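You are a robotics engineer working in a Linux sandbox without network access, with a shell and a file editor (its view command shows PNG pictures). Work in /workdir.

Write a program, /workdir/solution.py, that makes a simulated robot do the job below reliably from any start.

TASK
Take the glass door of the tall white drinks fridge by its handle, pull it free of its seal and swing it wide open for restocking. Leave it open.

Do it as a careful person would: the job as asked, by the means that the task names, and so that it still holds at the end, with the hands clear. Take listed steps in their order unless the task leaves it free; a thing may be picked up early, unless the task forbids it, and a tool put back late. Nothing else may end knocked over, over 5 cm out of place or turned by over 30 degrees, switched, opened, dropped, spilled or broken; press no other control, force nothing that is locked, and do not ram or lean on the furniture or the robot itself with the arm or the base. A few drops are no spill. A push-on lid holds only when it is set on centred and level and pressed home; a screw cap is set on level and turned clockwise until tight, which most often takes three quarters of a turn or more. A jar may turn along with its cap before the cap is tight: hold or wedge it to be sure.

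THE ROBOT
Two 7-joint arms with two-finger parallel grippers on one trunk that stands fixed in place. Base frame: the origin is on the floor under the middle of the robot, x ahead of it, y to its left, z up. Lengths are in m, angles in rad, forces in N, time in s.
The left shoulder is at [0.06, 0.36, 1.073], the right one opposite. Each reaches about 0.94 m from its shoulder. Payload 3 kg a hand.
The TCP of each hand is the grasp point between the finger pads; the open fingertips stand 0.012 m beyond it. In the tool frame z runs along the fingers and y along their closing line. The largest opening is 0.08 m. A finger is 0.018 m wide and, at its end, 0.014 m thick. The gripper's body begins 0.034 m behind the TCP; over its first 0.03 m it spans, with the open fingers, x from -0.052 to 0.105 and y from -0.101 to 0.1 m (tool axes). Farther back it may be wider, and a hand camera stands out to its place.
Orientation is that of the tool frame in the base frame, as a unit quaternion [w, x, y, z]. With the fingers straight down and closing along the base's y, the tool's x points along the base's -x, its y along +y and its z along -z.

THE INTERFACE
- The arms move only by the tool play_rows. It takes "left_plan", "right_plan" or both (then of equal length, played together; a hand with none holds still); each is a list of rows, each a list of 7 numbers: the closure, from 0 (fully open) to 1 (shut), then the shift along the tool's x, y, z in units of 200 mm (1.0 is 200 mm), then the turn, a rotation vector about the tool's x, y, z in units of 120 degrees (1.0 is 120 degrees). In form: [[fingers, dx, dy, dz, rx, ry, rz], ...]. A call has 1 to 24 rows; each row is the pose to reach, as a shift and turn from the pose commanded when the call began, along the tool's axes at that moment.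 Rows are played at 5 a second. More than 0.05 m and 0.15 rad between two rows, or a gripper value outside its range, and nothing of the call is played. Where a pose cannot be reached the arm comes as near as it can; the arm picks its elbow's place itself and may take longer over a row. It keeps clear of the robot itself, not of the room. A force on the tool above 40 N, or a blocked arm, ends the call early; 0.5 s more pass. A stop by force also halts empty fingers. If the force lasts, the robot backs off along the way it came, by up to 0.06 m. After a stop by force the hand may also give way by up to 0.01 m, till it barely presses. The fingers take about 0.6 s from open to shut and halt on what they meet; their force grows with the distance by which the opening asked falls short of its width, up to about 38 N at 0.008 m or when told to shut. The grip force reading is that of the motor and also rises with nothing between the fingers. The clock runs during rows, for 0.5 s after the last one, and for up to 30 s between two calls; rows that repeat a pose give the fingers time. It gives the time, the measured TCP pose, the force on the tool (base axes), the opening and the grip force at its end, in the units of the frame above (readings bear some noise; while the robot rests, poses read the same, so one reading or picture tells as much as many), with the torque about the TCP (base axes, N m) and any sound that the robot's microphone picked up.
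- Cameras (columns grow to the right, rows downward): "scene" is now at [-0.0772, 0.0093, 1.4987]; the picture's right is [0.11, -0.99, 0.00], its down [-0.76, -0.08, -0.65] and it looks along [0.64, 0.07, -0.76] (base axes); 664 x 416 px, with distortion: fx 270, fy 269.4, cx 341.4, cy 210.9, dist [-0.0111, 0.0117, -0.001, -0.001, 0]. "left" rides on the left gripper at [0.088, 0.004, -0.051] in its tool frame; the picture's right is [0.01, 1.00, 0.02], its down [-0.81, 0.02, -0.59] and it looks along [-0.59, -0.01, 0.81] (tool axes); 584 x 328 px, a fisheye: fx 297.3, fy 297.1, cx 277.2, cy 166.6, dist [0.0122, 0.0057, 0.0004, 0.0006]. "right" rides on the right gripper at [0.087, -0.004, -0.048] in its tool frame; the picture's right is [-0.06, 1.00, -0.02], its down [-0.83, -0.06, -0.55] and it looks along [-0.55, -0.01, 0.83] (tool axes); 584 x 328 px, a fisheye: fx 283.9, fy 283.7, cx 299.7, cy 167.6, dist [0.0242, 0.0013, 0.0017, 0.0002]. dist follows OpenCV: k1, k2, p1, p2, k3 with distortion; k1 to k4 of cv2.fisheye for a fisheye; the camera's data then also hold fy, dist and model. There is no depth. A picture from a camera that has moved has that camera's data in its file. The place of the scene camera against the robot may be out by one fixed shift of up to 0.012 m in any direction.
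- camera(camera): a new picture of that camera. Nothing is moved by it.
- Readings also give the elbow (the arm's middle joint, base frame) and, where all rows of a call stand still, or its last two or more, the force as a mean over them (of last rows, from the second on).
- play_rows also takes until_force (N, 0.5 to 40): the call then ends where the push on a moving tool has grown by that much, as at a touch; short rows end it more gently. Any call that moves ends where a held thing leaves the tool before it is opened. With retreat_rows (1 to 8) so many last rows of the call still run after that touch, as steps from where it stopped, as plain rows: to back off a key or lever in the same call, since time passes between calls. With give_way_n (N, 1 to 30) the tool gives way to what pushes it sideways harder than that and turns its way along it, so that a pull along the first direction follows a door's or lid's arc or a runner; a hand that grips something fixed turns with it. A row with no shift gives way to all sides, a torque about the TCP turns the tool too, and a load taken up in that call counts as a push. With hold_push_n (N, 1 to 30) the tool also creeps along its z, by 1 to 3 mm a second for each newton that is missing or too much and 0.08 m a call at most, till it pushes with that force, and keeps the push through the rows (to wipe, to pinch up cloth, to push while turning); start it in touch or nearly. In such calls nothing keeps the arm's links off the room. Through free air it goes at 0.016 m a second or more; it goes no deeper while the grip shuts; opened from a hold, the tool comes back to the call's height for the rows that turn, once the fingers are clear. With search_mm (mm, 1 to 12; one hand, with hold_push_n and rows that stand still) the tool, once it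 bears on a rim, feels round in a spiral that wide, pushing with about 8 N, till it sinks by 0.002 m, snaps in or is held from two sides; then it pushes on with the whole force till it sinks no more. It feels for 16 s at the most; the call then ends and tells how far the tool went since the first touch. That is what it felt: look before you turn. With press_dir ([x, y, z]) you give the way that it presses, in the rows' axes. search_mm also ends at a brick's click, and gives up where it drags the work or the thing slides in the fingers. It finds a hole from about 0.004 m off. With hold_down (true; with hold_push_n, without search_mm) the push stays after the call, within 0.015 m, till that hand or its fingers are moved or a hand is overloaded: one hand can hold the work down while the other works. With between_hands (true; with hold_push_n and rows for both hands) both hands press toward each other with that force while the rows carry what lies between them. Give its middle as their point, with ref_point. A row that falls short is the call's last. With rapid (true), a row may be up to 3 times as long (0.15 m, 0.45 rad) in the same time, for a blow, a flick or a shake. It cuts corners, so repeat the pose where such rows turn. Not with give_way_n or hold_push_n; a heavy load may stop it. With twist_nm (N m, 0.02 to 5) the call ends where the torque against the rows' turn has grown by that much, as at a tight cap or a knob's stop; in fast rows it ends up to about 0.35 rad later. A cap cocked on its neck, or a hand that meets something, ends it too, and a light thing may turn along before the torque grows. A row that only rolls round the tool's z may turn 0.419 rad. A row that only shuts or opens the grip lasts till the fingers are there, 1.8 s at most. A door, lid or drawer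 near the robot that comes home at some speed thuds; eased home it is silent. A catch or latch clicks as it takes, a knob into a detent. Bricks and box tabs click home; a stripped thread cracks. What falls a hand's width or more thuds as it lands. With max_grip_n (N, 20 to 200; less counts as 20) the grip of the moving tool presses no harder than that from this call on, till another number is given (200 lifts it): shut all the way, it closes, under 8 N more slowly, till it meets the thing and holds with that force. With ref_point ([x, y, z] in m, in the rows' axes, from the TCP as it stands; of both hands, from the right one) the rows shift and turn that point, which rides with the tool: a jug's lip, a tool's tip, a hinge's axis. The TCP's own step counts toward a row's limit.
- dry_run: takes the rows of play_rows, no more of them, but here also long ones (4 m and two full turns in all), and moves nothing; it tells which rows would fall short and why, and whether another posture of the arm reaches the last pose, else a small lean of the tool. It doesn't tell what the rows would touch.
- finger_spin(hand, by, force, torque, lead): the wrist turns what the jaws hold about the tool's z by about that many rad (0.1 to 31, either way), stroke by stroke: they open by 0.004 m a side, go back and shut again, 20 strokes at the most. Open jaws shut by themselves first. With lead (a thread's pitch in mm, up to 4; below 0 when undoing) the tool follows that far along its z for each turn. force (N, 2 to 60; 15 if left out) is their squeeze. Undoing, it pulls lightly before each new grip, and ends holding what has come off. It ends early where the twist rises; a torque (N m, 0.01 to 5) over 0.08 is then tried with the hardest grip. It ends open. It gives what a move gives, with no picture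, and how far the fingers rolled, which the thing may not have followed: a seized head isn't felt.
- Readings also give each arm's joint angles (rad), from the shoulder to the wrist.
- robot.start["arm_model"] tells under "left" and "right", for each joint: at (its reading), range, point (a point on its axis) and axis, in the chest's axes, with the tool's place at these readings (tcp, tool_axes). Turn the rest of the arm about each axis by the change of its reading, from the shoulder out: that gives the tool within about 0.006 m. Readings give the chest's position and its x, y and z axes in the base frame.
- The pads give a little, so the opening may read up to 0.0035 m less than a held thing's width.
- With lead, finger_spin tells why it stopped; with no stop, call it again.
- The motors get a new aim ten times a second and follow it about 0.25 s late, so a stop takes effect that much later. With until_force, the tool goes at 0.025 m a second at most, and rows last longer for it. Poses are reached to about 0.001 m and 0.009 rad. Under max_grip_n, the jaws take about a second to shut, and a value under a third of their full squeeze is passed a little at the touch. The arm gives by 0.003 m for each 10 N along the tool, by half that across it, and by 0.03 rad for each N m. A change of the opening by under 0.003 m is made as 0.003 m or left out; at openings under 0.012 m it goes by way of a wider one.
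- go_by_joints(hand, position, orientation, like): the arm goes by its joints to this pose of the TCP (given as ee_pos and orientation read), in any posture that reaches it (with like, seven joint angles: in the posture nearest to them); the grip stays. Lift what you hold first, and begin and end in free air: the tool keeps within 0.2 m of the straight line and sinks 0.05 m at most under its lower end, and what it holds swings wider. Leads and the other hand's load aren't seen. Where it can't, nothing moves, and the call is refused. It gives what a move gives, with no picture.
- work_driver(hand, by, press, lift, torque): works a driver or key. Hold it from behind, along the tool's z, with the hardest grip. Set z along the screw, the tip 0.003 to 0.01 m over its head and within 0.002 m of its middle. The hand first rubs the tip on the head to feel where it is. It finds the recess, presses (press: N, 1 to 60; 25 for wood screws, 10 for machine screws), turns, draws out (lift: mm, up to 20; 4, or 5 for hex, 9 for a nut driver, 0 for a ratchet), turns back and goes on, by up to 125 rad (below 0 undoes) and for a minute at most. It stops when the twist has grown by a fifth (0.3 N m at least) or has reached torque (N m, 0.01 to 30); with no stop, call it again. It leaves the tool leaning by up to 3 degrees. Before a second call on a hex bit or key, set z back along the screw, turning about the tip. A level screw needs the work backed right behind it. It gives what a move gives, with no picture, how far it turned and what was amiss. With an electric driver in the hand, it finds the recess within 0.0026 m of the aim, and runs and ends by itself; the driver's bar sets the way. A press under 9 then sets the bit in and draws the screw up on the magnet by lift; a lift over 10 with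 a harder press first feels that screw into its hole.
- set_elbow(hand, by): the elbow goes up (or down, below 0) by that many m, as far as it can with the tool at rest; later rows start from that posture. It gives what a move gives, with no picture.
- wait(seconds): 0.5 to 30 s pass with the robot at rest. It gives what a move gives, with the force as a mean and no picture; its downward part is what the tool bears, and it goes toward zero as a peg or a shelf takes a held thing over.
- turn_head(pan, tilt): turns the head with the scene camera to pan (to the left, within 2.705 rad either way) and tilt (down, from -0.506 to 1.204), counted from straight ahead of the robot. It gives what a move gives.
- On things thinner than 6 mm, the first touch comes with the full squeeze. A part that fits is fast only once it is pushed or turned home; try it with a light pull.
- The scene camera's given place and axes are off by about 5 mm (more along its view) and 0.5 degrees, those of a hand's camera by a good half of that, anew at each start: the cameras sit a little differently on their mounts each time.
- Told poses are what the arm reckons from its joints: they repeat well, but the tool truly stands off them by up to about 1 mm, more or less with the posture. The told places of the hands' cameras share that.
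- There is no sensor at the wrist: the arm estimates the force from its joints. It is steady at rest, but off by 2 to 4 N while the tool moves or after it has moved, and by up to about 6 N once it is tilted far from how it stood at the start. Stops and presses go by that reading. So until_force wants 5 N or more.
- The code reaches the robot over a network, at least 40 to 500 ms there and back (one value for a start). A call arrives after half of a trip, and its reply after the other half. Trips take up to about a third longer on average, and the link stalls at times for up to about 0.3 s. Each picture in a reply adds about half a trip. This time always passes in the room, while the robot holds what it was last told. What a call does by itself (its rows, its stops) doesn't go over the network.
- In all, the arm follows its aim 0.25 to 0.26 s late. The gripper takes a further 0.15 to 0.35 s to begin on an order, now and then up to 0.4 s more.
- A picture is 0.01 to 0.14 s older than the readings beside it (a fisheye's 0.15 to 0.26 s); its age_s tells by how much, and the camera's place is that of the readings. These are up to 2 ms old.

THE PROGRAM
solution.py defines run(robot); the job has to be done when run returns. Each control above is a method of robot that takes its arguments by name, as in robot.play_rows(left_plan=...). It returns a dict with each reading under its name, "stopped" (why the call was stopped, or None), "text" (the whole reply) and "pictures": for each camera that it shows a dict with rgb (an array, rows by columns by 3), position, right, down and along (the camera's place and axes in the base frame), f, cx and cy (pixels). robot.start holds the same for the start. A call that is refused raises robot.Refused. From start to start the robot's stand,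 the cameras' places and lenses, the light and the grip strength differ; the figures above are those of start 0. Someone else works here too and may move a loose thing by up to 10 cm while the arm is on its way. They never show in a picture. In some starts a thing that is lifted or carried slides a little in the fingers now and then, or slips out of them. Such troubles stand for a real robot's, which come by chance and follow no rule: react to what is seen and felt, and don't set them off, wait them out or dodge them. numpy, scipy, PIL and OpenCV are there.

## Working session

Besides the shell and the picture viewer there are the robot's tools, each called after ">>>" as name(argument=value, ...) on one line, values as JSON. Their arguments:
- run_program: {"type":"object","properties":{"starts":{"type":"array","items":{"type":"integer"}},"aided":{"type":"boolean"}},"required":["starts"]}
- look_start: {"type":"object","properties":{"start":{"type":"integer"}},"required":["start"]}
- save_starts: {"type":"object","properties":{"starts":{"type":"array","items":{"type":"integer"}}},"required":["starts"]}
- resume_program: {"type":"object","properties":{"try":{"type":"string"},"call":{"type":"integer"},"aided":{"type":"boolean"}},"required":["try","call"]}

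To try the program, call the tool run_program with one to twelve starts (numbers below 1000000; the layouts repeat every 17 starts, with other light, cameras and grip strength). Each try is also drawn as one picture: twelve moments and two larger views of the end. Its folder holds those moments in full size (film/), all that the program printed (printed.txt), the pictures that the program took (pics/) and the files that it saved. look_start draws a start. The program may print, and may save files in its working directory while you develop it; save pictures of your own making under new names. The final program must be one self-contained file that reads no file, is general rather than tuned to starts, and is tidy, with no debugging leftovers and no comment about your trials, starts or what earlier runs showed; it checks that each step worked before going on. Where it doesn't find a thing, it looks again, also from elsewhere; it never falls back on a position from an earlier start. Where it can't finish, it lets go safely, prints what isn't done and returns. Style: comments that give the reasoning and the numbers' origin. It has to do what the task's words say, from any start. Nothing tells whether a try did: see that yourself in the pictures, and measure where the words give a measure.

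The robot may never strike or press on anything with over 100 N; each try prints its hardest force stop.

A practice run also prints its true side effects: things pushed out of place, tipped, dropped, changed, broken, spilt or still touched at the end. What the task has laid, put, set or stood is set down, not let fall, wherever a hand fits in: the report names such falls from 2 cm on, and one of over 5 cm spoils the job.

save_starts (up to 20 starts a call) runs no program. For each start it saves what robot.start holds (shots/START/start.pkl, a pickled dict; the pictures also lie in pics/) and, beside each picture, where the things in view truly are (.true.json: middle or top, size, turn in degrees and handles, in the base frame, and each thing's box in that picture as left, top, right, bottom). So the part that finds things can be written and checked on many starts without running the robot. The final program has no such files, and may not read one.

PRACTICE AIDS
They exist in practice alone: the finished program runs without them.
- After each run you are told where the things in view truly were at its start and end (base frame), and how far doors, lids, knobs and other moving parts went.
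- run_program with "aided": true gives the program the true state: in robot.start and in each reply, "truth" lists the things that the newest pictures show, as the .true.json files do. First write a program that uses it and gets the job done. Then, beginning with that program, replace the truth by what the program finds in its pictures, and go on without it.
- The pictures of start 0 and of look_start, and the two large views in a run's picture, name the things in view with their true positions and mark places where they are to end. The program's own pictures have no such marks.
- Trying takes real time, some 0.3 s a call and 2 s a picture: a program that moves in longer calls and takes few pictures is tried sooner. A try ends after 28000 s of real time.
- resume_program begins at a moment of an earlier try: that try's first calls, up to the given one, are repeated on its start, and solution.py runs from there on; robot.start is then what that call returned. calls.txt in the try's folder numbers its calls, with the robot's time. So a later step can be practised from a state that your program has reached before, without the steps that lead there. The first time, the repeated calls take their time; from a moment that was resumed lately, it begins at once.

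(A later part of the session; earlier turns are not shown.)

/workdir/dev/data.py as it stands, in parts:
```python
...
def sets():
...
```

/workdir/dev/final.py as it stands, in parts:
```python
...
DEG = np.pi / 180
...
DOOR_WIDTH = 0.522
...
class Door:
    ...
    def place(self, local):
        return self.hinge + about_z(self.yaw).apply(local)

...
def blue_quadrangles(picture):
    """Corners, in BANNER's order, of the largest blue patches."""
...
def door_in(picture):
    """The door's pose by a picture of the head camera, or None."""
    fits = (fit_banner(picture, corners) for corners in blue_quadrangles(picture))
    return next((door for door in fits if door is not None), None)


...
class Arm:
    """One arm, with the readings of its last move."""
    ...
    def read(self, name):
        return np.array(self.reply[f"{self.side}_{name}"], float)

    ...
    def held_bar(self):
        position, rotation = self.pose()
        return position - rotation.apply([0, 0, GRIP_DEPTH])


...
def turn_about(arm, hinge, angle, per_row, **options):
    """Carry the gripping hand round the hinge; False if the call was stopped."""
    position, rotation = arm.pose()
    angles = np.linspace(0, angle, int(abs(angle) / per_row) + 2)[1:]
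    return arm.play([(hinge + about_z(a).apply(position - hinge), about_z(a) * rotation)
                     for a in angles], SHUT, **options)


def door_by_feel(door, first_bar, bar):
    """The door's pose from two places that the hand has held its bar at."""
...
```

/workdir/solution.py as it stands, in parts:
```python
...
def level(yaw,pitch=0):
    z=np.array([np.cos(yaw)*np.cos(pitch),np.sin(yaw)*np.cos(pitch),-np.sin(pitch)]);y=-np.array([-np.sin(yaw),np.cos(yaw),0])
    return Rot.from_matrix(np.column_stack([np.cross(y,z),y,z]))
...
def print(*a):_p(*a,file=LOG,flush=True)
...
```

```bash
cd /workdir; ls; ls dev; cat dev/final.py
```

```text
dev
pics
runs
shots
solution.py
start0
aided1.py
aided2.py
ban.py
bar.py
data.py
final.py
head.py
kin.py
kin2.py
kin3.py
lib.py
mont.py
off.py
strip.py
"""Open the glass door of the drinks fridge by its handle and leave it wide open.

The door is hinged on its right and swings toward the robot, so the right arm
is first parked out of its sweep. The head camera finds the door by its blue
banner and the left hand's camera pins down the handle's bar. The left hand
grips the bar, breaks the seal and leads the door round its hinge until the
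door's edge is just short of the robot's own base plate, which is as wide as
it can go. Then it lets go, and a last look checks that the door stands open.

Lengths are in m, angles in rad and forces in N; places are in the base frame
unless they are said to be in the door's.
"""
import cv2
import numpy as np
from scipy.ndimage import map_coordinates
from scipy.optimize import least_squares
from scipy.spatial.transform import Rotation

DEG = np.pi / 180

# The door's build, measured by triangulation in the cameras' pictures. Its
# frame has the origin on the floor under the hinge, u along the door to the
# free edge, v out of its front face and z up.
DOOR_WIDTH = 0.522
BANNER = np.array([[0.470, -0.0035, 1.4754],    # corners, clockwise from the
                   [0.041, -0.0045, 1.4754],    # top left as seen from in front
                   [0.041, -0.0045, 1.3907],
                   [0.470, -0.0035, 1.3907]])
BAR = np.array([0.495, 0.045, 0.960])   # middle of the upright bar, 0.32 long
BAR_RADIUS = 0.009
STILE_EDGE = np.array([0.469, -0.002, 0.960])   # where the frame meets the glass
BAR_REACH = np.hypot(BAR[0], BAR[1])
BAR_BEARING = np.arctan2(BAR[1], BAR[0])
FULL_TURN = 100 * DEG    # 5 degrees short of the hinge's stop
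WIDE_TURN = 70 * DEG     # two thirds of the hinge's travel; less is not "wide"

# The plate that carries the arms ends this far ahead of the origin. The door
# stops PLATE_GAP short of it: the 0.005 by which the hand's camera may
# misjudge how deep the bar sits in the fingers, and a little air.
PLATE_FRONT = 0.162
PLATE_GAP = 0.007

# The grip. Tipped down and turned toward the door's free edge, with its camera
# on top, the hand follows the whole arc with the wrist inside its range and
# ends between the mast and the door.
GRIP_PITCH = 20 * DEG
GRIP_SKEW = 18 * DEG
GRIP_RISE = 0.095    # over the bar's middle: the camera clears the bar's top,
#                      and the fingers stay 0.03 under its upper post
GRIP_DEPTH = 0.005   # TCP past the bar's axis, so that a pull has pad to spare
OPEN, READY, SHUT = 0.0, 0.2, 1.0   # closures; READY leaves 0.023 beside the bar
#                                     and keeps the nearer finger off the glass
CLEAR = 0.045        # backed off by this, the fingertips are 0.02 from the bar

# The force reading is off by up to 6 N, and the hinge drags with about 3 N.
GIVE_WAY_N = 8
TOUCH_N = 12

# Postures (joint angles). Folded, the right hand stays within 0.25 of its
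# shoulder's axis, so the arm can turn past whatever stands before the plate.
RIGHT_FOLDED = [-1.2, 0.0, 2.6, 0.0, 1.74, 0.0]     # without the first joint
RIGHT_PARKED = [-1.75, 0.3, 0.0, 1.6, 0.0, 1.24, 0.0]   # out to the right, high
LEFT_READY = [-1.8, 0.92, 1.95, 2.55, -2.3, 0.7, -1.6]  # elbow out, camera on top
# The left hand ends over the plate, midway between door, mast and right arm.
LEFT_REST = (np.array([0.03, -0.13, 1.08]), 50 * DEG, 55 * DEG)  # place, yaw, pitch

# Head (pan, tilt): the banner hangs a little under the head's own height.
HEAD_VIEWS = [(-0.25, 0.3), (-0.55, 0.2), (0.1, 0.35), (-0.95, 0.3), (0.6, 0.3)]
# Hand (back, right, up) from the grip. The bearings to the bar lie some 60
# degrees apart, which fixes its depth as well as its side. The first three
# views usually settle it; the others are for a doubtful match.
HAND_VIEWS = [(0.13, -0.12, 0.04), (0.15, 0.09, 0.04), (0.09, 0.0, 0.02),
              (0.11, -0.05, 0.02), (0.12, 0.11, 0.03), (0.11, 0.04, 0.01)]
MAX_GRIPS = 5


class NotDone(Exception):
    """A step failed in a way that trying again will not mend."""


def about_z(angle):
    return Rotation.from_euler("z", angle)


def bearing(vector):
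    return np.arctan2(vector[..., 1], vector[..., 0])


def level_length(vector):
    return np.hypot(vector[..., 0], vector[..., 1])


class Door:
    """A pose of the door: the foot of its hinge and the bearing of its u axis."""

    def __init__(self, hinge, yaw):
        self.hinge, self.yaw = np.array(hinge, float), float(yaw)
        self.bar = self.place(BAR)

    def place(self, local):
        return self.hinge + about_z(self.yaw).apply(local)

    def turned(self, angle):
        return Door(self.hinge, self.yaw + angle)

    def with_bar_at(self, point):
        """The door shifted level so that its bar passes through the point."""
        return Door(self.hinge + np.append(point[:2] - self.bar[:2], 0), self.yaw)

    def room_to_turn(self, shut_yaw):
        """The turn that is left before the robot's plate or the hinge's stop."""
        cosine = (PLATE_FRONT + PLATE_GAP - self.hinge[0]) / DOOR_WIDTH
        return min(np.arccos(np.clip(cosine, -1, 1)), shut_yaw + FULL_TURN) - self.yaw


# ---------------------------------------------------------------- cameras

def camera_axes(picture):
    return np.array([picture["right"], picture["down"], picture["along"]], float)


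def project(picture, points):
    """Pixels (column, row) of points, by OpenCV's lens models."""
    x, y, z = np.moveaxis((points - picture["position"]) @ camera_axes(picture).T, -1, 0)
    k = picture.get("dist", np.zeros(5))
    if picture.get("model") == "fisheye":
        r = np.hypot(x, y) + 1e-12
        t = np.arctan2(r, z)
        scale = t * (1 + k[0] * t**2 + k[1] * t**4 + k[2] * t**6 + k[3] * t**8) / r
        x, y = x * scale, y * scale
    else:
        a, b = x / np.maximum(z, 1e-3), y / np.maximum(z, 1e-3)
        r2 = a * a + b * b
        scale = 1 + k[0] * r2 + k[1] * r2**2 + k[4] * r2**3
        x = a * scale + 2 * k[2] * a * b + k[3] * (r2 + 2 * a * a)
        y = b * scale + 2 * k[3] * a * b + k[2] * (r2 + 2 * b * b)
    return np.stack([picture["f"] * x + picture["cx"],
                     picture.get("fy", picture["f"]) * y + picture["cy"]], -1)


def sight_lines(picture, pixels):
    """Unit vectors through pixels of the head camera.

    Its lens distorts so little that feeding the miss back settles in a few rounds.
    """
    right, down, along = camera_axes(picture)
    lines = np.tile(along, (len(pixels), 1))
    for _ in range(12):
        miss = (pixels - project(picture, picture["position"] + lines)) / picture["f"]
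        lines += miss @ np.array([right, down])
    return lines / np.linalg.norm(lines, axis=1, keepdims=True)


def sample(image, pixels, order=1):
    return map_coordinates(image, [pixels[..., 1], pixels[..., 0]], order=order, mode="nearest")


def smooth_channels(picture):
    """Red, green and blue, blurred just enough to calm the grain."""
    return cv2.split(cv2.GaussianBlur(np.asarray(picture["rgb"], np.float32), (0, 0), 0.8))


# ---------------------------------------------------------------- the banner

def blue_quadrangles(picture):
    """Corners, in BANNER's order, of the largest blue patches."""
    red, green, blue = smooth_channels(picture)
    # The banner's blue is about three times its red, the white frame's about
    # equal to it. The other two limits allow for a strong colour cast.
    for ratio in (1.7, 2.1, 1.45):
        mask = (blue > ratio * red) & (blue > 1.25 * green) & (blue > 30)
        mask = cv2.morphologyEx(mask.astype(np.uint8), cv2.MORPH_OPEN, np.ones((2, 2)))
        patches = cv2.findContours(mask, cv2.RETR_EXTERNAL, cv2.CHAIN_APPROX_SIMPLE)[0]
        hulls = sorted(map(cv2.convexHull, patches), key=cv2.contourArea, reverse=True)
        for hull in hulls[:4]:
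            if cv2.contourArea(hull) < 500:    # the banner at twice the arm's reach
                break
            corners = cv2.approxPolyDP(hull, 0.025 * cv2.arcLength(hull, True), True)[:, 0]
            if len(corners) == 4:
                corners = corners[np.argsort(corners[:, 0])].astype(float)
                left, right = (end[np.argsort(end[:, 1])] for end in (corners[:2], corners[2:]))
                if min(left[1, 1] - left[0, 1], right[1, 1] - right[0, 1]) > 8:
                    yield np.array([left[0], right[0], right[1], left[1]])


def outline_lines(picture, corners):
    """For each side, sight lines to where the blue ends, to a tenth of a pixel."""
    red, _, blue = smooth_channels(picture)
    across = np.arange(-4, 4.01, 0.1)
    sides = []
    for start, end in zip(corners, np.roll(corners, -1, axis=0)):
        length = np.linalg.norm(end - start)
        along = (end - start) / length
        outward = np.array([along[1], -along[0]])
        # Blur rounds the corners, so three pixels at either end are left out.
        feet = start + np.linspace(3, length - 3, int(length))[:, None] * along
        scans = sample(blue - red, feet[:, None] + across[:, None] * outward, order=3)
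        steepest = across[np.gradient(scans, axis=1).argmin(axis=1)]
        sides.append(sight_lines(picture, feet + steepest[:, None] * outward))
    return sides


def fit_banner(picture, corners):
    """The door whose banner has this outline, or None if the patch is something else."""
    eye = np.array(picture["position"], float)
    # A first guess: each upright side is as far away as its known height says.
    lines = sight_lines(picture, corners)
    lines /= level_length(lines)[:, None]
    height = BANNER[0, 2] - BANNER[3, 2]
    top_left = eye + lines[0] * height / (lines[0, 2] - lines[3, 2])
    top_right = eye + lines[1] * height / (lines[1, 2] - lines[2, 2])
    yaw = bearing(top_left - top_right)
    guess = [*(top_right - about_z(yaw).apply(BANNER[1])), yaw, 0.0]
    sides = outline_lines(picture, corners)

    def misses(state):
        # The camera's roll is fitted too: at eye height, half a degree of it
        # would pass for four degrees of the door's yaw.
        roll = Rotation.from_rotvec(state[4] * camera_axes(picture)[2])
        model = roll.apply(Door(state[:3], state[3]).place(BANNER) - eye)
        normals = np.cross(model, np.roll(model, -1, axis=0))
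        normals /= np.linalg.norm(normals, axis=1, keepdims=True)
        return picture["f"] * np.concatenate([s @ n for s, n in zip(sides, normals)])

    fit = least_squares(misses, guess, loss="soft_l1", f_scale=0.4)
    # The true banner fits to a pixel, and puts the fridge on the floor with the
    # camera nearly level.
    if np.mean(np.abs(fit.fun) < 1) > 0.85 and abs(fit.x[2]) < 0.05 and abs(fit.x[4]) < 3 * DEG:
        return Door(fit.x[:3], fit.x[3])
    return None


def door_in(picture):
    """The door's pose by a picture of the head camera, or None."""
    fits = (fit_banner(picture, corners) for corners in blue_quadrangles(picture))
    return next((door for door in fits if door is not None), None)


def turn_in(picture, seen_shut):
    """How far the door has turned since the head camera saw it shut, or None.

    With the hinge known, every angle can be tried, so it does no harm if blue
    bottles show next to the banner or an arm hides a part of it.
    """
    red, _, blue = smooth_channels(picture)
    blueness = (blue - red) / (blue + red + 20)
    inward = 0.003 * np.array([[-1, 0, -1], [1, 0, -1], [1, 0, 1], [-1, 0, 1]])  # 1 to 3 px
    turns = np.arange(-5, 110, 0.2) * DEG

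    def mean_on(corners):
        ring = np.linspace(corners, np.roll(corners, -1, axis=0), 40).reshape(-1, 3)
        points = np.array([seen_shut.turned(turn).place(ring) for turn in turns])
        return sample(blueness, project(picture, points)).mean(axis=1)

    contrast = mean_on(BANNER + inward) - mean_on(BANNER - inward)
    # A sharp outline steps by 0.4; one blurred and half hidden still makes 0.1.
    return turns[contrast.argmax()] if contrast.max() > 0.1 else None


def look_around(robot, find):
    """Turn the head from view to view until find(picture) gives something."""
    for pan, tilt in HEAD_VIEWS:
        robot.turn_head(pan=pan, tilt=tilt)
        robot.wait(seconds=0.5)    # pictures lag, so the head must have come to rest
        found = find(robot.camera(camera="scene")["pictures"]["scene"])
        if found is not None:
            return found
    raise NotDone("the head camera cannot find the fridge's door")


# ---------------------------------------------------------------- the bar

def upright_edges(picture, bar):
    """Bearings round the bar, and the log strength of upright edges at each.

    The grey bar hardly stands out from the frame, so the picture is unwrapped
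    until upright lines are columns and is then summed along the bar. The median
    over six bands drops the edges of bottles and chairs, which are short.
    """
    eye = np.array(picture["position"], float)
    bearings = bearing(bar - eye) + np.linspace(-0.6, 0.6, 241)    # about a pixel each
    angle, z = np.meshgrid(bearings, bar[2] + np.linspace(-0.12, 0.12, 120))  # between the posts
    reach = level_length(bar - eye)
    points = np.stack([eye[0] + reach * np.cos(angle), eye[1] + reach * np.sin(angle), z], -1)
    shades = np.log(np.asarray(picture["rgb"], np.float32) + 10)   # the same in any light
    strip = cv2.remap(shades, project(picture, points).astype(np.float32), None,
                      cv2.INTER_CUBIC, borderMode=cv2.BORDER_REPLICATE)
    slope = np.gradient(cv2.GaussianBlur(strip, (0, 0), 1.0), axis=1)
    bands = np.linalg.norm(slope.reshape(6, 20, -1, 3).mean(axis=1), axis=-1)
    strength = np.median(bands, axis=0)
    # Clipped, so that no single edge, glaring or missing, decides the match.
    return bearings, np.log(np.clip(strength / (np.median(strength) + 1e-6), 0.5, 10))


def match_bar(pictures, door):
    """The bar's place that suits all pictures best, its score and its lead over any other."""
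    steps = np.arange(-0.045, 0.0451, 0.0005)    # twice what the head camera may be off
    dx, dy = np.meshgrid(steps, steps)
    shifts = np.column_stack([dx.ravel(), dy.ravel(), np.zeros(dx.size)])
    score = np.zeros(len(shifts))
    for picture in pictures:
        edges = upright_edges(picture, door.bar)
        to_bar = door.bar + shifts - picture["position"]
        middle, half = bearing(to_bar), BAR_RADIUS / level_length(to_bar)
        # An edge on either side of the bar, none on it, and the frame's edge beside it.
        score += sum(np.interp(middle + side * half, *edges) for side in (-1, 1)) / 2
        score -= sum(np.interp(middle + side * half, *edges) for side in (-0.45, 0, 0.45)) / 6
        to_stile = door.place(STILE_EDGE) + shifts - picture["position"]
        score += np.interp(bearing(to_stile), *edges) / 4
    score /= len(pictures)
    best = score.argmax()
    elsewhere = level_length(shifts - shifts[best]) > BAR_RADIUS
    return door.bar + shifts[best], score[best], score[best] - score[elsewhere].max()


def look_closely(robot, arm, door):
    """The door's pose, put right by the hand's camera; None if the bar is not seen."""
    pictures = []
    for view in HAND_VIEWS:
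        if not arm.move(*grip_pose(door, *view), OPEN, settle=2):
            raise NotDone("the hand met something on its way to look at the handle")
        pictures.append(robot.camera(camera=arm.side)["pictures"][arm.side])
        if len(pictures) >= 3:
            bar, score, lead = match_bar(pictures, door)
            # The scores are logs: 1 means edges about three times as strong as
            # the clutter, and a lead of 0.2 beats the next place by a fifth.
            if score > 1 and lead > 0.2:
                break
    # A narrow lead is enough once all views are in: the approach ends at a
    # touch, and the fingers tell whether they have the bar.
    return door.with_bar_at(bar) if score > 0.8 else None


# ---------------------------------------------------------------- the arms

class Arm:
    """One arm, with the readings of its last move."""

    def __init__(self, robot, side):
        self.robot, self.side, self.reply = robot, side, robot.start

    def read(self, name):
        return np.array(self.reply[f"{self.side}_{name}"], float)

    def pose(self):
        return self.read("ee_pos"), Rotation.from_quat(np.roll(self.read("orientation"), -1))

    def play(self, poses, closure, **options):
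        """Go through the poses, one a row; False if something stopped the call."""
        position, rotation = self.pose()
        rows = [[closure, *(rotation.inv().apply(p - position) / 0.2).tolist(),
                 *((rotation.inv() * r).as_rotvec() / (120 * DEG)).tolist()] for p, r in poses]
        self.reply = self.robot.play_rows(**{f"{self.side}_plan": rows}, **options)
        return not self.reply["stopped"]

    def move(self, position, rotation, closure, step=0.04, settle=0, **options):
        """Go straight to a pose by steps of that length, then stand for settle rows."""
        start, facing = self.pose()
        turn = (facing.inv() * rotation).as_rotvec()
        count = max(np.linalg.norm(position - start) / step, np.linalg.norm(turn) / 0.12)
        count = int(np.clip(np.ceil(count), 1, 24 - settle))
        shares = np.minimum(np.arange(1, count + settle + 1) / count, 1)
        return self.play([(start + s * (position - start), facing * Rotation.from_rotvec(s * turn))
                          for s in shares], closure, **options)

    def pose_at(self, joints):
        """The tool's pose at these joint angles, by the robot's model of the arm."""
        model = self.robot.start["arm_model"][self.side]
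        position = np.array(model["tcp"])
        rotation = Rotation.from_matrix(np.transpose(model["tool_axes"]))
        for i in reversed(range(7)):
            turn = Rotation.from_rotvec(np.array(model["axis"][i]) * (joints[i] - model["at"][i]))
            position = turn.apply(position - model["point"][i]) + model["point"][i]
            rotation = turn * rotation
        chest = Rotation.from_matrix(np.transpose(self.robot.start["chest axes"]))
        return chest.apply(position) + self.robot.start["chest position"], chest * rotation

    def take_posture(self, joints, halvings=2):
        """Go to a posture by the joints; a way that is refused is tried in halves."""
        joints = np.array(joints, float)
        position, rotation = self.pose_at(joints)
        try:
            self.reply = self.robot.go_by_joints(
                hand=self.side, position=position.tolist(),
                orientation=np.roll(rotation.as_quat(), 1).tolist(), like=joints.tolist())
        except self.robot.Refused:
            if not halvings:
                raise
            self.take_posture((self.read("joint angles") + joints) / 2, halvings - 1)
            self.take_posture(joints, halvings - 1)
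        if np.linalg.norm(self.read("ee_pos") - position) > 0.03:
            raise NotDone(f"the {self.side} arm was held up ({self.reply['stopped']})")

    def holds_bar(self):
        # The pads give by up to 0.0035; empty fingers shut to nothing.
        return abs(self.read("opening") - 2 * BAR_RADIUS) < 0.005

    def held_bar(self):
        position, rotation = self.pose()
        return position - rotation.apply([0, 0, GRIP_DEPTH])


def pointing(yaw, pitch):
    """The tool pointing along yaw and down by pitch, closing level, camera on top."""
    z = np.array([np.cos(yaw) * np.cos(pitch), np.sin(yaw) * np.cos(pitch), -np.sin(pitch)])
    y = np.array([np.sin(yaw), -np.cos(yaw), 0])
    return Rotation.from_matrix(np.column_stack([np.cross(y, z), y, z]))


def grip_pose(door, back=0.0, right=0.0, up=0.0):
    """The tool's pose on the bar, or that far off it."""
    rotation = pointing(door.yaw - 90 * DEG + GRIP_SKEW, GRIP_PITCH)
    offset = rotation.apply([0, right, GRIP_DEPTH - back]) + [0, 0, GRIP_RISE + up]
    return door.bar + offset, rotation


def park(arm):
    """Draw the right hand straight in, turn it past the fridge and put it out to the side."""
    shoulder = np.add(arm.robot.start["arm_model"][arm.side]["point"][0],
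                      arm.robot.start["chest position"])
    # The turn goes in two parts, so that each stays near its straight line.
    for heading in np.linspace(bearing(arm.read("ee_pos") - shoulder), RIGHT_PARKED[0], 3):
        arm.take_posture([heading, *RIGHT_FOLDED])
    arm.take_posture(RIGHT_PARKED)


def take_hold(arm, door):
    """Put the fingers round the bar and shut them; False if they have not got it."""
    position, rotation = grip_pose(door)
    if not arm.move(*grip_pose(door, back=CLEAR), READY, step=0.02, settle=1):
        return False
    arm.move(position, rotation, READY, step=0.01, until_force=TOUCH_N)
    if np.linalg.norm(arm.read("ee_pos") - position) > GRIP_DEPTH:
        return False
    # Giving way lets the shutting fingers centre the hand on the bar.
    for _ in range(2):
        arm.play([arm.pose()] * 4, SHUT, give_way_n=GIVE_WAY_N)
        if arm.holds_bar():
            return True
    return False


def turn_about(arm, hinge, angle, per_row, **options):
    """Carry the gripping hand round the hinge; False if the call was stopped."""
    position, rotation = arm.pose()
    angles = np.linspace(0, angle, int(abs(angle) / per_row) + 2)[1:]
    return arm.play([(hinge + about_z(a).apply(position - hinge), about_z(a) * rotation)
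                     for a in angles], SHUT, **options)


def door_by_feel(door, first_bar, bar):
    """The door's pose from two places that the hand has held its bar at."""
    hinge = door.hinge.copy()
    chord = (bar - first_bar)[:2]
    length = np.linalg.norm(chord)
    # The arm is true to 0.001, so from this length on the arc tells the hinge
    # better than the camera does (0.4 degrees).
    if length > 0.15:
        leftward = np.array([-chord[1], chord[0]]) / length
        hinge[:2] = bar[:2] - chord / 2 + leftward * np.sqrt(BAR_REACH**2 - length**2 / 4)
    return Door(hinge, bearing(bar - hinge) - BAR_BEARING)


def swing(arm, door, shut_yaw):
    """Lead the held door open. Returns its last pose and whether it would not yield."""
    creep = 3 * DEG    # the last 0.025 before the plate are felt for
    first_bar = arm.held_bar()
    door = door.with_bar_at(first_bar)
    # The seal lets go with a jerk, so the first stretch is short and slow
    # (0.02 m/s). The others go at 0.07 m/s, with the grip checked after each.
    stretch, per_row = 4 * DEG, 0.5 * DEG
    while door.room_to_turn(shut_yaw) > creep + 2 * DEG:
        angle = min(stretch, door.room_to_turn(shut_yaw) - creep)
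        went = turn_about(arm, door.hinge, angle, per_row, give_way_n=GIVE_WAY_N)
        if not arm.holds_bar():
            return door, False
        before, door = door, door_by_feel(door, first_bar, arm.held_bar())
        if not went or door.yaw - before.yaw < angle / 2:
            return door, True
        stretch, per_row = 14 * DEG, 1.7 * DEG
    if not turn_about(arm, door.hinge, door.room_to_turn(shut_yaw), 0.3 * DEG,
                      until_force=TOUCH_N) and arm.holds_bar():
        turn_about(arm, door.hinge, -PLATE_GAP / DOOR_WIDTH, 0.3 * DEG)    # ease off the touch
    return door, False


def let_go(arm):
    """Open the fingers fully before backing off, so that they do not drag the door."""
    for _ in range(3):
        arm.play([arm.pose()] * 2, OPEN)
        if arm.read("opening") > 0.07:
            position, rotation = arm.pose()
            arm.move(position - rotation.apply([0, 0, CLEAR]), rotation, OPEN, step=0.015)
            return
    raise NotDone("the fingers do not open")


# ---------------------------------------------------------------- the job

def open_door(robot, arm, seen_shut):
    """Grip and swing, anew after a miss or a slip, until the door is seen at its widest."""
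    shut, turn, refusals = seen_shut, 0.0, 0
    for _ in range(MAX_GRIPS):
        door = shut.turned(turn)
        # Beside a door that is well open there is no room for the side views,
        # and no need: its hinge is known from leading it that far.
        if turn < 20 * DEG:
            door = look_closely(robot, arm, seen_shut.turned(turn))
            if door is None:
                continue
        try:
            if take_hold(arm, door):
                door, stuck = swing(arm, door, shut.yaw)
                refusals += stuck
        finally:
            let_go(arm)
        shut = Door(door.hinge, shut.yaw)
        turn = look_around(robot, lambda picture: turn_in(picture, seen_shut))
        # Two degrees are within what the camera can tell. A door that has twice
        # not yielded is locked or blocked, and is not forced.
        if shut.turned(turn).room_to_turn(shut.yaw) < 2 * DEG or refusals == 2:
            break
    if turn < WIDE_TURN:
        raise NotDone(f"the door could be opened by only {max(turn, 0) / DEG:.0f} degrees")


def run(robot):
    left = Arm(robot, "left")
    try:
        park(Arm(robot, "right"))
        left.take_posture(LEFT_READY)
        seen_shut = look_around(robot, door_in)
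        open_door(robot, left, seen_shut)
        place, yaw, pitch = LEFT_REST
        if not left.move(place, pointing(yaw, pitch), OPEN, step=0.015):
            print("The hand is off the handle, but was stopped short of its resting place.")
        turn = look_around(robot, lambda picture: turn_in(picture, seen_shut))
        if turn < WIDE_TURN:
            raise NotDone(f"the door has swung back to {turn / DEG:.0f} degrees")
        print(f"Done: the fridge's door stands open by {turn / DEG:.0f} degrees, hands clear.")
    except (NotDone, robot.Refused) as reason:
        print(f"Not done: the fridge's door is not known to stand wide open, as {reason}.")
```

```bash
cd /workdir; cat dev/off.py; cat dev/data.py; ls runs
```

```text
from data import *
import final as F,time
np.set_printoptions(precision=2,suppress=True,linewidth=200)
S=sets()
def degrade(c,rng,lv):
    c=dict(c)
    if lv:
        im=cv2.GaussianBlur(c['rgb'].astype(float),(0,0),rng.uniform(0.3,1.2))*rng.uniform(0.5,1.4)*rng.uniform(0.85,1.15,3)
        c['rgb']=np.clip(im+rng.normal(0,rng.uniform(1,6),im.shape),0,255).astype(np.uint8)
    return c
for lv in (0,1,2,3):
    rng=np.random.default_rng(lv);o=[];t0=time.time()
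    for s in S:
        d=F.door_in(degrade(s['scene'][0],rng,lv))
        if d is None:print('none',s['name']);continue
        tu=[F.turn_in(degrade(c,rng,lv),d) for c in s['scene']]
        if None in tu:print('noturn',s['name'],tu);continue
        b,sc,ld=F.match_bar([degrade(c,rng,lv) for c in s['left']],d)
        o.append([np.degrees(d.yaw-s['a']),*(1000*(d.bar-s['H'])),*np.degrees(tu-s['ang']),*(1000*(b-s['H'])[:2]),sc,ld])
    o=np.array(o);print(lv,(time.time()-t0)/len(S));print(o.mean(0),o.min(0),o.max(0),sep='\n')
for n in ['006','008','010','012','014','016','018']:
    c=load('../runs/004_start0/pics/%s_scene'%n);print(n,F.door_in(c),F.turn_in(c,F.Door([0.502,-0.288,0],np.radians(51))))
from lib import *
import glob,re,os
def sets():
    out=[]
    for d in sorted(glob.glob('/workdir/runs/009_*')+glob.glob('/workdir/runs/010_*')):
        t=json.load(open(d+'/truth.json'));P=np.array(t['pivot']);H=np.array(t['handles'][0])
        a=np.arctan2(*(H-P)[1::-1])-np.radians(5.2)
        log=open(d+('/log.txt' if os.path.exists(d+'/log.txt') else '/printed.txt')).read().splitlines()
        pl=[float(l.split()[-1]) for l in log if l.startswith('play')]
        S=[load(f[:-4]) for f in sorted(glob.glob(d+'/pics/*scene.png'))[1:]]
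        Lf=[load(f[:-4]) for f in sorted(glob.glob(d+'/pics/*left.png'))[1:]]
        out.append(dict(name=d.split('/')[-1],P=P,H=H,a=a,scene=S,ang=np.radians([0,pl[6],pl[8],pl[-1]]),left=Lf))
    return out
def W(P,a,uvz):
    uvz=np.asarray(uvz,float);c,s=np.cos(a),np.sin(a)
    return P+uvz@np.array([[c,s,0],[-s,c,0],[0,0,1]])
002_start1
003_start0
004_start0
005_start0
007_start0
008_start0
009_start1
009_start11
009_start15
009_start51
010_start10
010_start12
010_start13
010_start16
010_start2
010_start3
010_start4
010_start5
010_start6
010_start7
010_start8
010_start9
```

```bash
cd /workdir/dev; cat > off2.py <<'EOF'
from data import *
import final as F,time
np.set_printoptions(precision=2,suppress=True,linewidth=200)
S=sets()
def degrade(c,rng):
    c=dict(c)
    p=(rng.uniform(0.3,1.2),rng.uniform(0.5,1.4),rng.uniform(0.85,1.15,3),rng.uniform(1,6))
    im=cv2.GaussianBlur(c['rgb'].astype(float),(0,0),p[0])*p[1]*p[2]
    c['rgb']=np.clip(im+rng.normal(0,p[3],im.shape),0,255).astype(np.uint8)
    return c,p
orig=F.least_squares
last=[]
def ls(*a,**k):
    f=orig(*a,**k);last.append((round(np.mean(np.abs(f.fun)<1),2),round(f.x[2],3),round(np.degrees(f.x[4]),1)));return f
F.least_squares=ls
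n=0
for seed in range(8):
    rng=np.random.default_rng(seed)
    for s in S:
        c,p=degrade(s['scene'][0],rng);last.clear()
        d=F.door_in(c)
        if d is None:
            print('none',s['name'],p,last,[q.tolist() for q in F.blue_quadrangles(c)]);cv2.imwrite('/tmp/fail%d.png'%n,c['rgb'][...,::-1]);n+=1
        elif abs(np.degrees(d.yaw-s['a']))>2 or np.linalg.norm(d.bar-s['H'])>0.025: print('off',s['name'],p,last,np.degrees(d.yaw-s['a']),1000*(d.bar-s['H']))
EOF
python3 off2.py
```

```text
none 009_start15 (1.160067145045556, 0.7875215231237773, array([0.88, 1.15, 0.89]), 5.27093750338961) [(np.float64(0.46), np.float64(-0.037), np.float64(-18.2)), (np.float64(0.46), np.float64(-0.037), np.float64(-18.2)), (np.float64(0.46), np.float64(-0.037), np.float64(-18.2))] [[[333.0, 165.0], [395.0, 170.0], [392.0, 198.0], [320.0, 185.0]], [[333.0, 165.0], [395.0, 170.0], [392.0, 198.0], [320.0, 185.0]], [[333.0, 165.0], [395.0, 170.0], [392.0, 198.0], [320.0, 185.0]]]
none 010_start6 (1.0829628383963563, 0.53993859179961, array([0.87, 0.86, 1.05]), 4.748343682971981) [(np.float64(0.82), np.float64(0.001), np.float64(0.1)), (np.float64(0.65), np.float64(0.13), np.float64(0.2)), (np.float64(0.84), np.float64(0.001), np.float64(0.1)), (np.float64(0.8), np.float64(0.001), np.float64(0.2))] [[[257.0, 156.0], [386.0, 162.0], [386.0, 196.0], [264.0, 183.0]], [[329.0, 118.0], [387.0, 121.0], [382.0, 139.0], [325.0, 137.0]], [[258.0, 156.0], [386.0, 163.0], [385.0, 195.0], [264.0, 182.0]], [[256.0, 156.0], [387.0, 161.0], [387.0, 197.0], [263.0, 183.0]]]
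none 009_start51 (1.1417993704873604, 0.5329421763854343, array([0.91, 1.02, 1.06]), 5.962026867768033) [(np.float64(0.75), np.float64(0.001), np.float64(0.1)), (np.float64(0.5), np.float64(0.126), np.float64(1.7)), (np.float64(0.78), np.float64(-0.0), np.float64(-0.1)), (np.float64(0.74), np.float64(0.001), np.float64(0.1))] [[[209.0, 146.0], [357.0, 154.0], [358.0, 192.0], [213.0, 177.0]], [[291.0, 103.0], [358.0, 107.0], [354.0, 128.0], [287.0, 124.0]], [[210.0, 150.0], [357.0, 155.0], [357.0, 192.0], [218.0, 177.0]], [[208.0, 146.0], [360.0, 153.0], [359.0, 193.0], [213.0, 178.0]]]
none 009_start15 (0.8838303713108919, 0.7878343974808755, array([0.91, 1.15, 0.96]), 4.809912236335103) [(np.float64(0.69), np.float64(-0.015), np.float64(-6.8))] [[[293.0, 162.0], [393.0, 168.0], [393.0, 197.0], [318.0, 187.0]]]
none 009_start51 (0.8094941508224143, 0.517832871867216, array([1.01, 0.9 , 0.87]), 5.888135863334754) [(np.float64(0.82), np.float64(0.002), np.float64(0.3)), (np.float64(0.84), np.float64(0.002), np.float64(0.3)), (np.float64(0.83), np.float64(0.003), np.float64(0.3)), (np.float64(0.59), np.float64(0.125), np.float64(1.9))] [[[211.0, 147.0], [357.0, 155.0], [357.0, 192.0], [214.0, 176.0]], [[212.0, 148.0], [357.0, 156.0], [357.0, 188.0], [214.0, 175.0]], [[210.0, 147.0], [357.0, 154.0], [357.0, 192.0], [215.0, 177.0]], [[290.0, 104.0], [357.0, 106.0], [355.0, 127.0], [287.0, 123.0]]]
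none 010_start8 (1.1851444204036872, 0.6068211135310718, array([0.88, 0.86, 0.85]), 5.3832582003882745) [(np.float64(0.71), np.float64(0.006), np.float64(0.2)), (np.float64(0.77), np.float64(0.005), np.float64(0.3)), (np.float64(0.74), np.float64(0.004), np.float64(0.2)), (np.float64(0.68), np.float64(0.148), np.float64(3.5))] [[[288.0, 158.0], [433.0, 168.0], [431.0, 203.0], [291.0, 184.0]], [[289.0, 159.0], [431.0, 168.0], [431.0, 201.0], [290.0, 183.0]], [[287.0, 158.0], [433.0, 167.0], [433.0, 199.0], [289.0, 184.0]], [[366.0, 117.0], [435.0, 120.0], [429.0, 140.0], [362.0, 136.0]]]
```

```bash
cd /workdir/dev; python3 - <<'EOF'
s=open('final.py').read()
s=s.replace('''    # equal to it. The other two limits allow for a strong colour cast.
    for ratio in (1.7, 2.1, 1.45):
        mask = (blue > ratio * red) & (blue > 1.25 * green) & (blue > 30)
''','''    # equal to it. The other two pairs of limits allow for a strong colour cast.
    for over_red, over_green in ((1.7, 1.25), (2.1, 1.4), (1.45, 1.05)):
        mask = (blue > over_red * red) & (blue > over_green * green) & (blue > 30)
''')
s=s.replace('''    # The true banner fits to a pixel, and puts the fridge on the floor with the
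    # camera nearly level.
    if np.mean(np.abs(fit.fun) < 1) > 0.85 and''','''    # Most of the true banner's outline fits to a pixel, even in a grainy picture,
    # and it puts the fridge on the floor with the camera nearly level.
    if np.mean(np.abs(fit.fun) < 1) > 0.7 and''')
open('final.py','w').write(s)
EOF
python3 off2.py; cp final.py ../solution.py
```

```text
(no output)
```

>>> run_program(starts=[0,11])

```text
start 0: the program ran to its end; ended at 60 s after 34 calls; force stops 0; side effects: none; picture: runs/011_start0/film.png
truly, at the start (base frame, m): drinks fridge door middle [0.676, -0.098, 0.912], turned to 0.0 degrees (shut 0.0, open 105.0); herbal drink bottle middle [0.717, -0.214, 1.176], turned -105.0 degrees; herbal drink bottle middle [0.742, -0.169, 0.936], turned -98.0 degrees; herbal drink bottle middle [0.796, -0.136, 0.936], turned -93.0 degrees; herbal drink bottle middle [0.885, -0.155, 1.176], turned 179.0 degrees; herbal drink bottle middle [0.81, -0.242, 0.936], turned -117.0 degrees
truly, at the end (base frame, m): drinks fridge door middle [0.35, -0.08, 0.912], turned to 78.9 degrees (shut 0.0, open 105.0)
truly, parts that move: drinks fridge door turns from 0 (shut) to 105 (open) degrees: 0 at the start, 0 to 78.9 on the way, 78.9 at the end
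Done: the fridge's door stands open by 80 degrees, hands clear.

start 11: the program ran to its end; ended at 62 s after 33 calls; force stops 0; side effects: none; picture: runs/011_start11/film.png
truly, at the start (base frame, m): drinks fridge door middle [0.603, -0.261, 0.914], turned to 0.0 degrees (shut 0.0, open 105.0); herbal drink bottle middle [0.605, -0.431, 1.178], turned -97.0 degrees; herbal drink bottle middle [0.706, -0.309, 1.178], turned 178.0 degrees; herbal drink bottle middle [0.693, -0.438, 1.178], turned -123.0 degrees; herbal drink bottle middle [0.662, -0.351, 0.938], turned 174.0 degrees; herbal drink bottle middle [0.831, -0.307, 1.178], turned 160.0 degrees; herbal drink bottle middle [0.781, -0.449, 1.178], turned -115.0 degrees; herbal drink bottle middle [0.661, -0.46, 0.938], turned -124.0 degrees; herbal drink bottle middle [0.683, -0.579, 1.178], turned -153.0 degrees; herbal drink bottle middle [0.768, -0.364, 0.938], turned -100.0 degrees; herbal drink bottle middle [0.735, -0.546, 1.178], turned -114.0 degrees; herbal drink bottle middle [0.799, -0.279, 0.938], turned -171.0 degrees; herbal drink bottle middle [0.853, -0.424, 1.178], turned -177.0 degrees
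truly, at the end (base frame, m): drinks fridge door middle [0.299, -0.178, 0.914], turned to 75.5 degrees (shut 0.0, open 105.0)
truly, parts that move: drinks fridge door turns from 0 (shut) to 105 (open) degrees: 0 at the start, 0 to 75.5 on the way, 75.5 at the end
Done: the fridge's door stands open by 75 degrees, hands clear.
```

View /workdir/runs/011_start0/film.png

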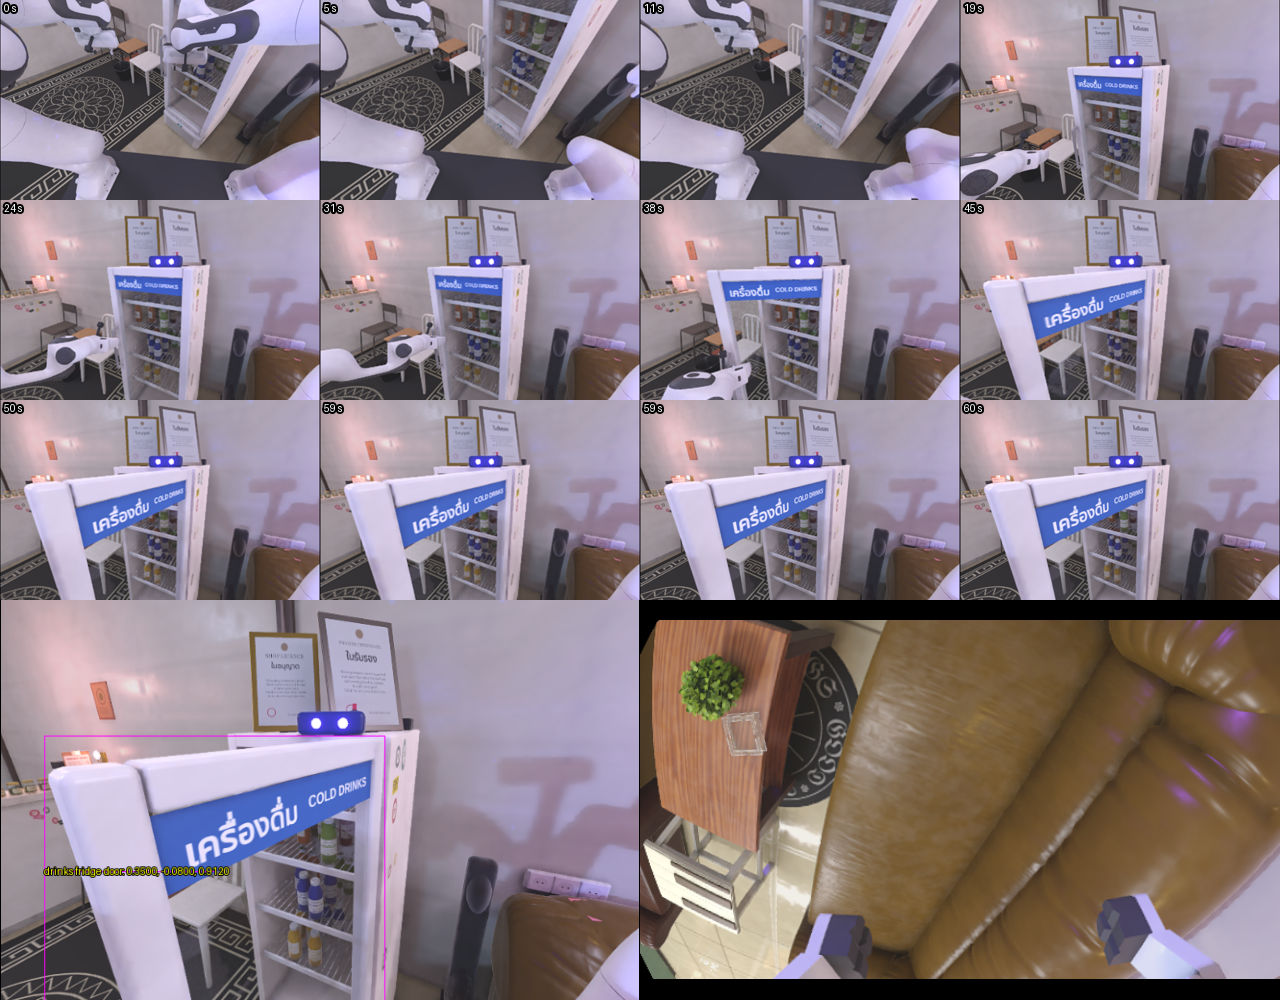

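View /workdir/runs/011_start11/film.png

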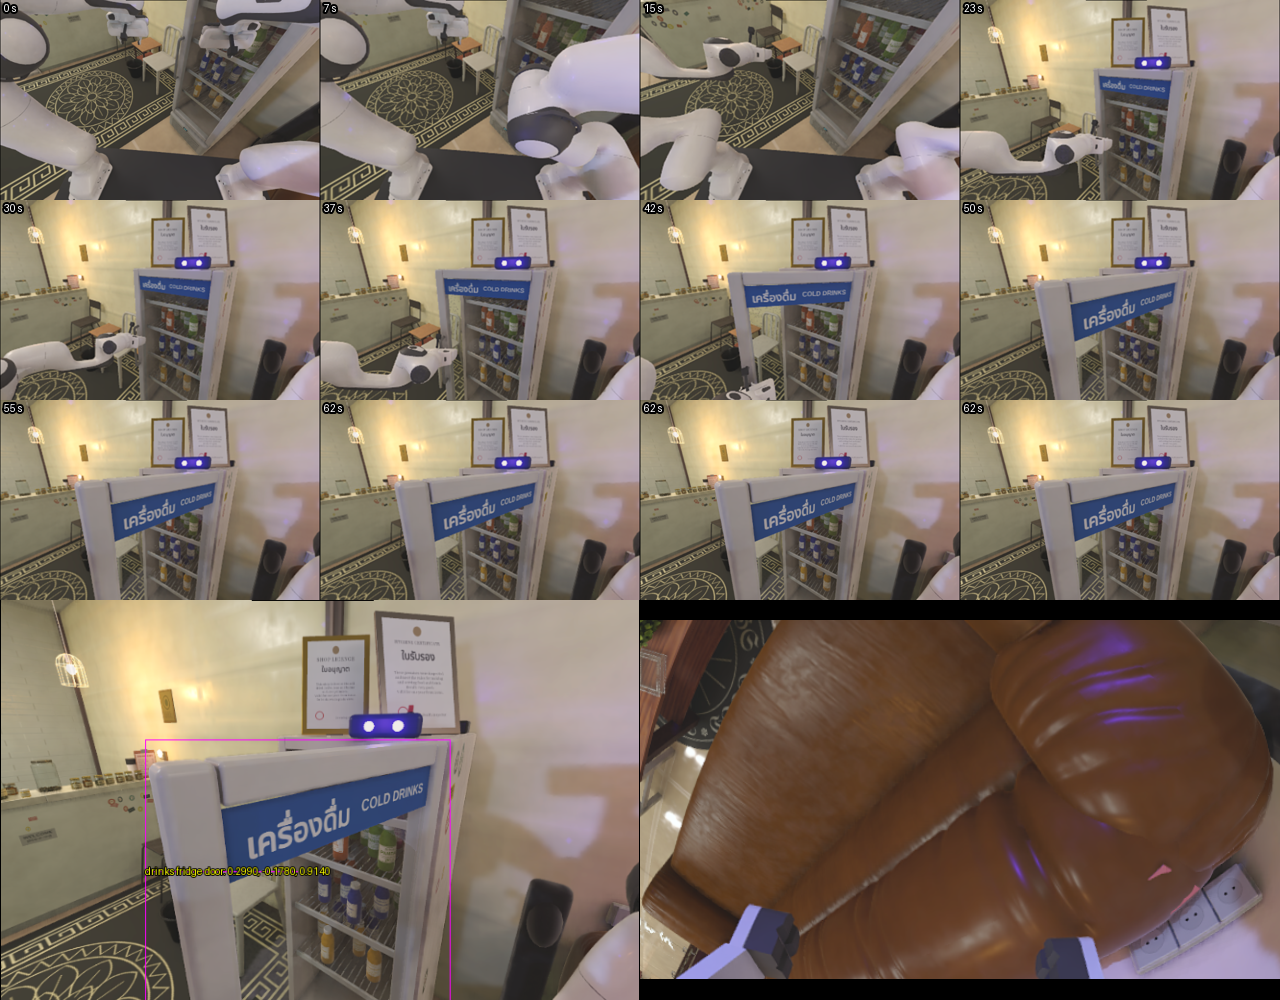

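```bash
cd /workdir/runs/011_start11; ls . pics film; cat calls.txt | cut -c1-220
```

```text
.:
calls.txt
film
film.png
pics
printed.txt
solution.py

film:
00_0s.png
01_7s.png
02_15s.png
03_23s.png
04_30s.png
05_37s.png
06_42s.png
07_50s.png
08_55s.png
09_62s.png
10_62s.png
11_62s.png

pics:
000_left.json
000_left.png
000_right.json
000_right.png
000_scene.json
000_scene.png
010_scene.json
010_scene.png
012_left.json
012_left.png
015_left.json
015_left.png
017_left.json
017_left.png
037_scene.json
037_scene.png
042_scene.json
042_scene.png
1 2.1 s go_by_joints
2 4.7 s go_by_joints
3 7.3 s go_by_joints
4 10.6 s go_by_joints
5 15.2 s go_by_joints
6 16.9 s turn_head
7 18.1 s wait
8 18.3 s camera
9 20.8 s play_rows
10 21.0 s camera
11 23.4 s play_rows
12 23.7 s camera
13 25.5 s play_rows
14 25.7 s camera
15 27.4 s play_rows
16 29.9 s play_rows
17 32.0 s play_rows
18 34.5 s play_rows
19 37.0 s play_rows
20 39.6 s play_rows
21 42.1 s play_rows
22 44.6 s play_rows
23 46.9 s play_rows
24 49.6 s play_rows
25 51.8 s play_rows
26 53.8 s play_rows
27 55.0 s turn_head
28 56.2 s wait
29 56.5 s camera
30 59.4 s play_rows
31 60.6 s turn_head
32 61.9 s wait
33 62.1 s camera
```

```bash
cd /workdir/dev; cat > dbg.py <<'EOF'


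# ---- practice wrapper
np.set_printoptions(precision=3, suppress=True, linewidth=200)
_play = Arm.play
def _p(self, poses, closure, **o):
    r = _play(self, poses, closure, **o)
    with open("log.txt", "a") as f:
        print("t%.1f n%d c%.1f" % (self.reply["time_s"], len(poses), closure), o, self.read("ee_pos"), "F", self.read("wrist_force"),
          "op", self.read("opening"), "q", self.read("joint angles"), self.reply["stopped"], file=f)
    return r
Arm.play = _p
EOF
cat > cal.py <<'EOF'
_swing = swing
def swing(arm, door, shut_yaw):
    first = arm.held_bar()
    d, s = _swing(arm, door, shut_yaw)
    d1 = door_by_feel(d, first, arm.held_bar())
    print("planned end: edge", d1.place([DOOR_WIDTH, 0, 0]), "yaw %.2f" % (d1.yaw / DEG), "hinge", d1.hinge)
    ok = turn_about(arm, d.hinge, 4 * DEG, 0.2 * DEG, until_force=8)
    d2 = door_by_feel(d, first, arm.held_bar())
    print("touch", not ok, "edge", d2.place([DOOR_WIDTH, 0, 0]), "yaw %.2f" % (d2.yaw / DEG), arm.read("wrist_force"))
    turn_about(arm, d.hinge, -1 * DEG, 0.3 * DEG)
    return d, s
EOF
cat final.py dbg.py cal.py > ../solution.py
```

```text
(no output)
```

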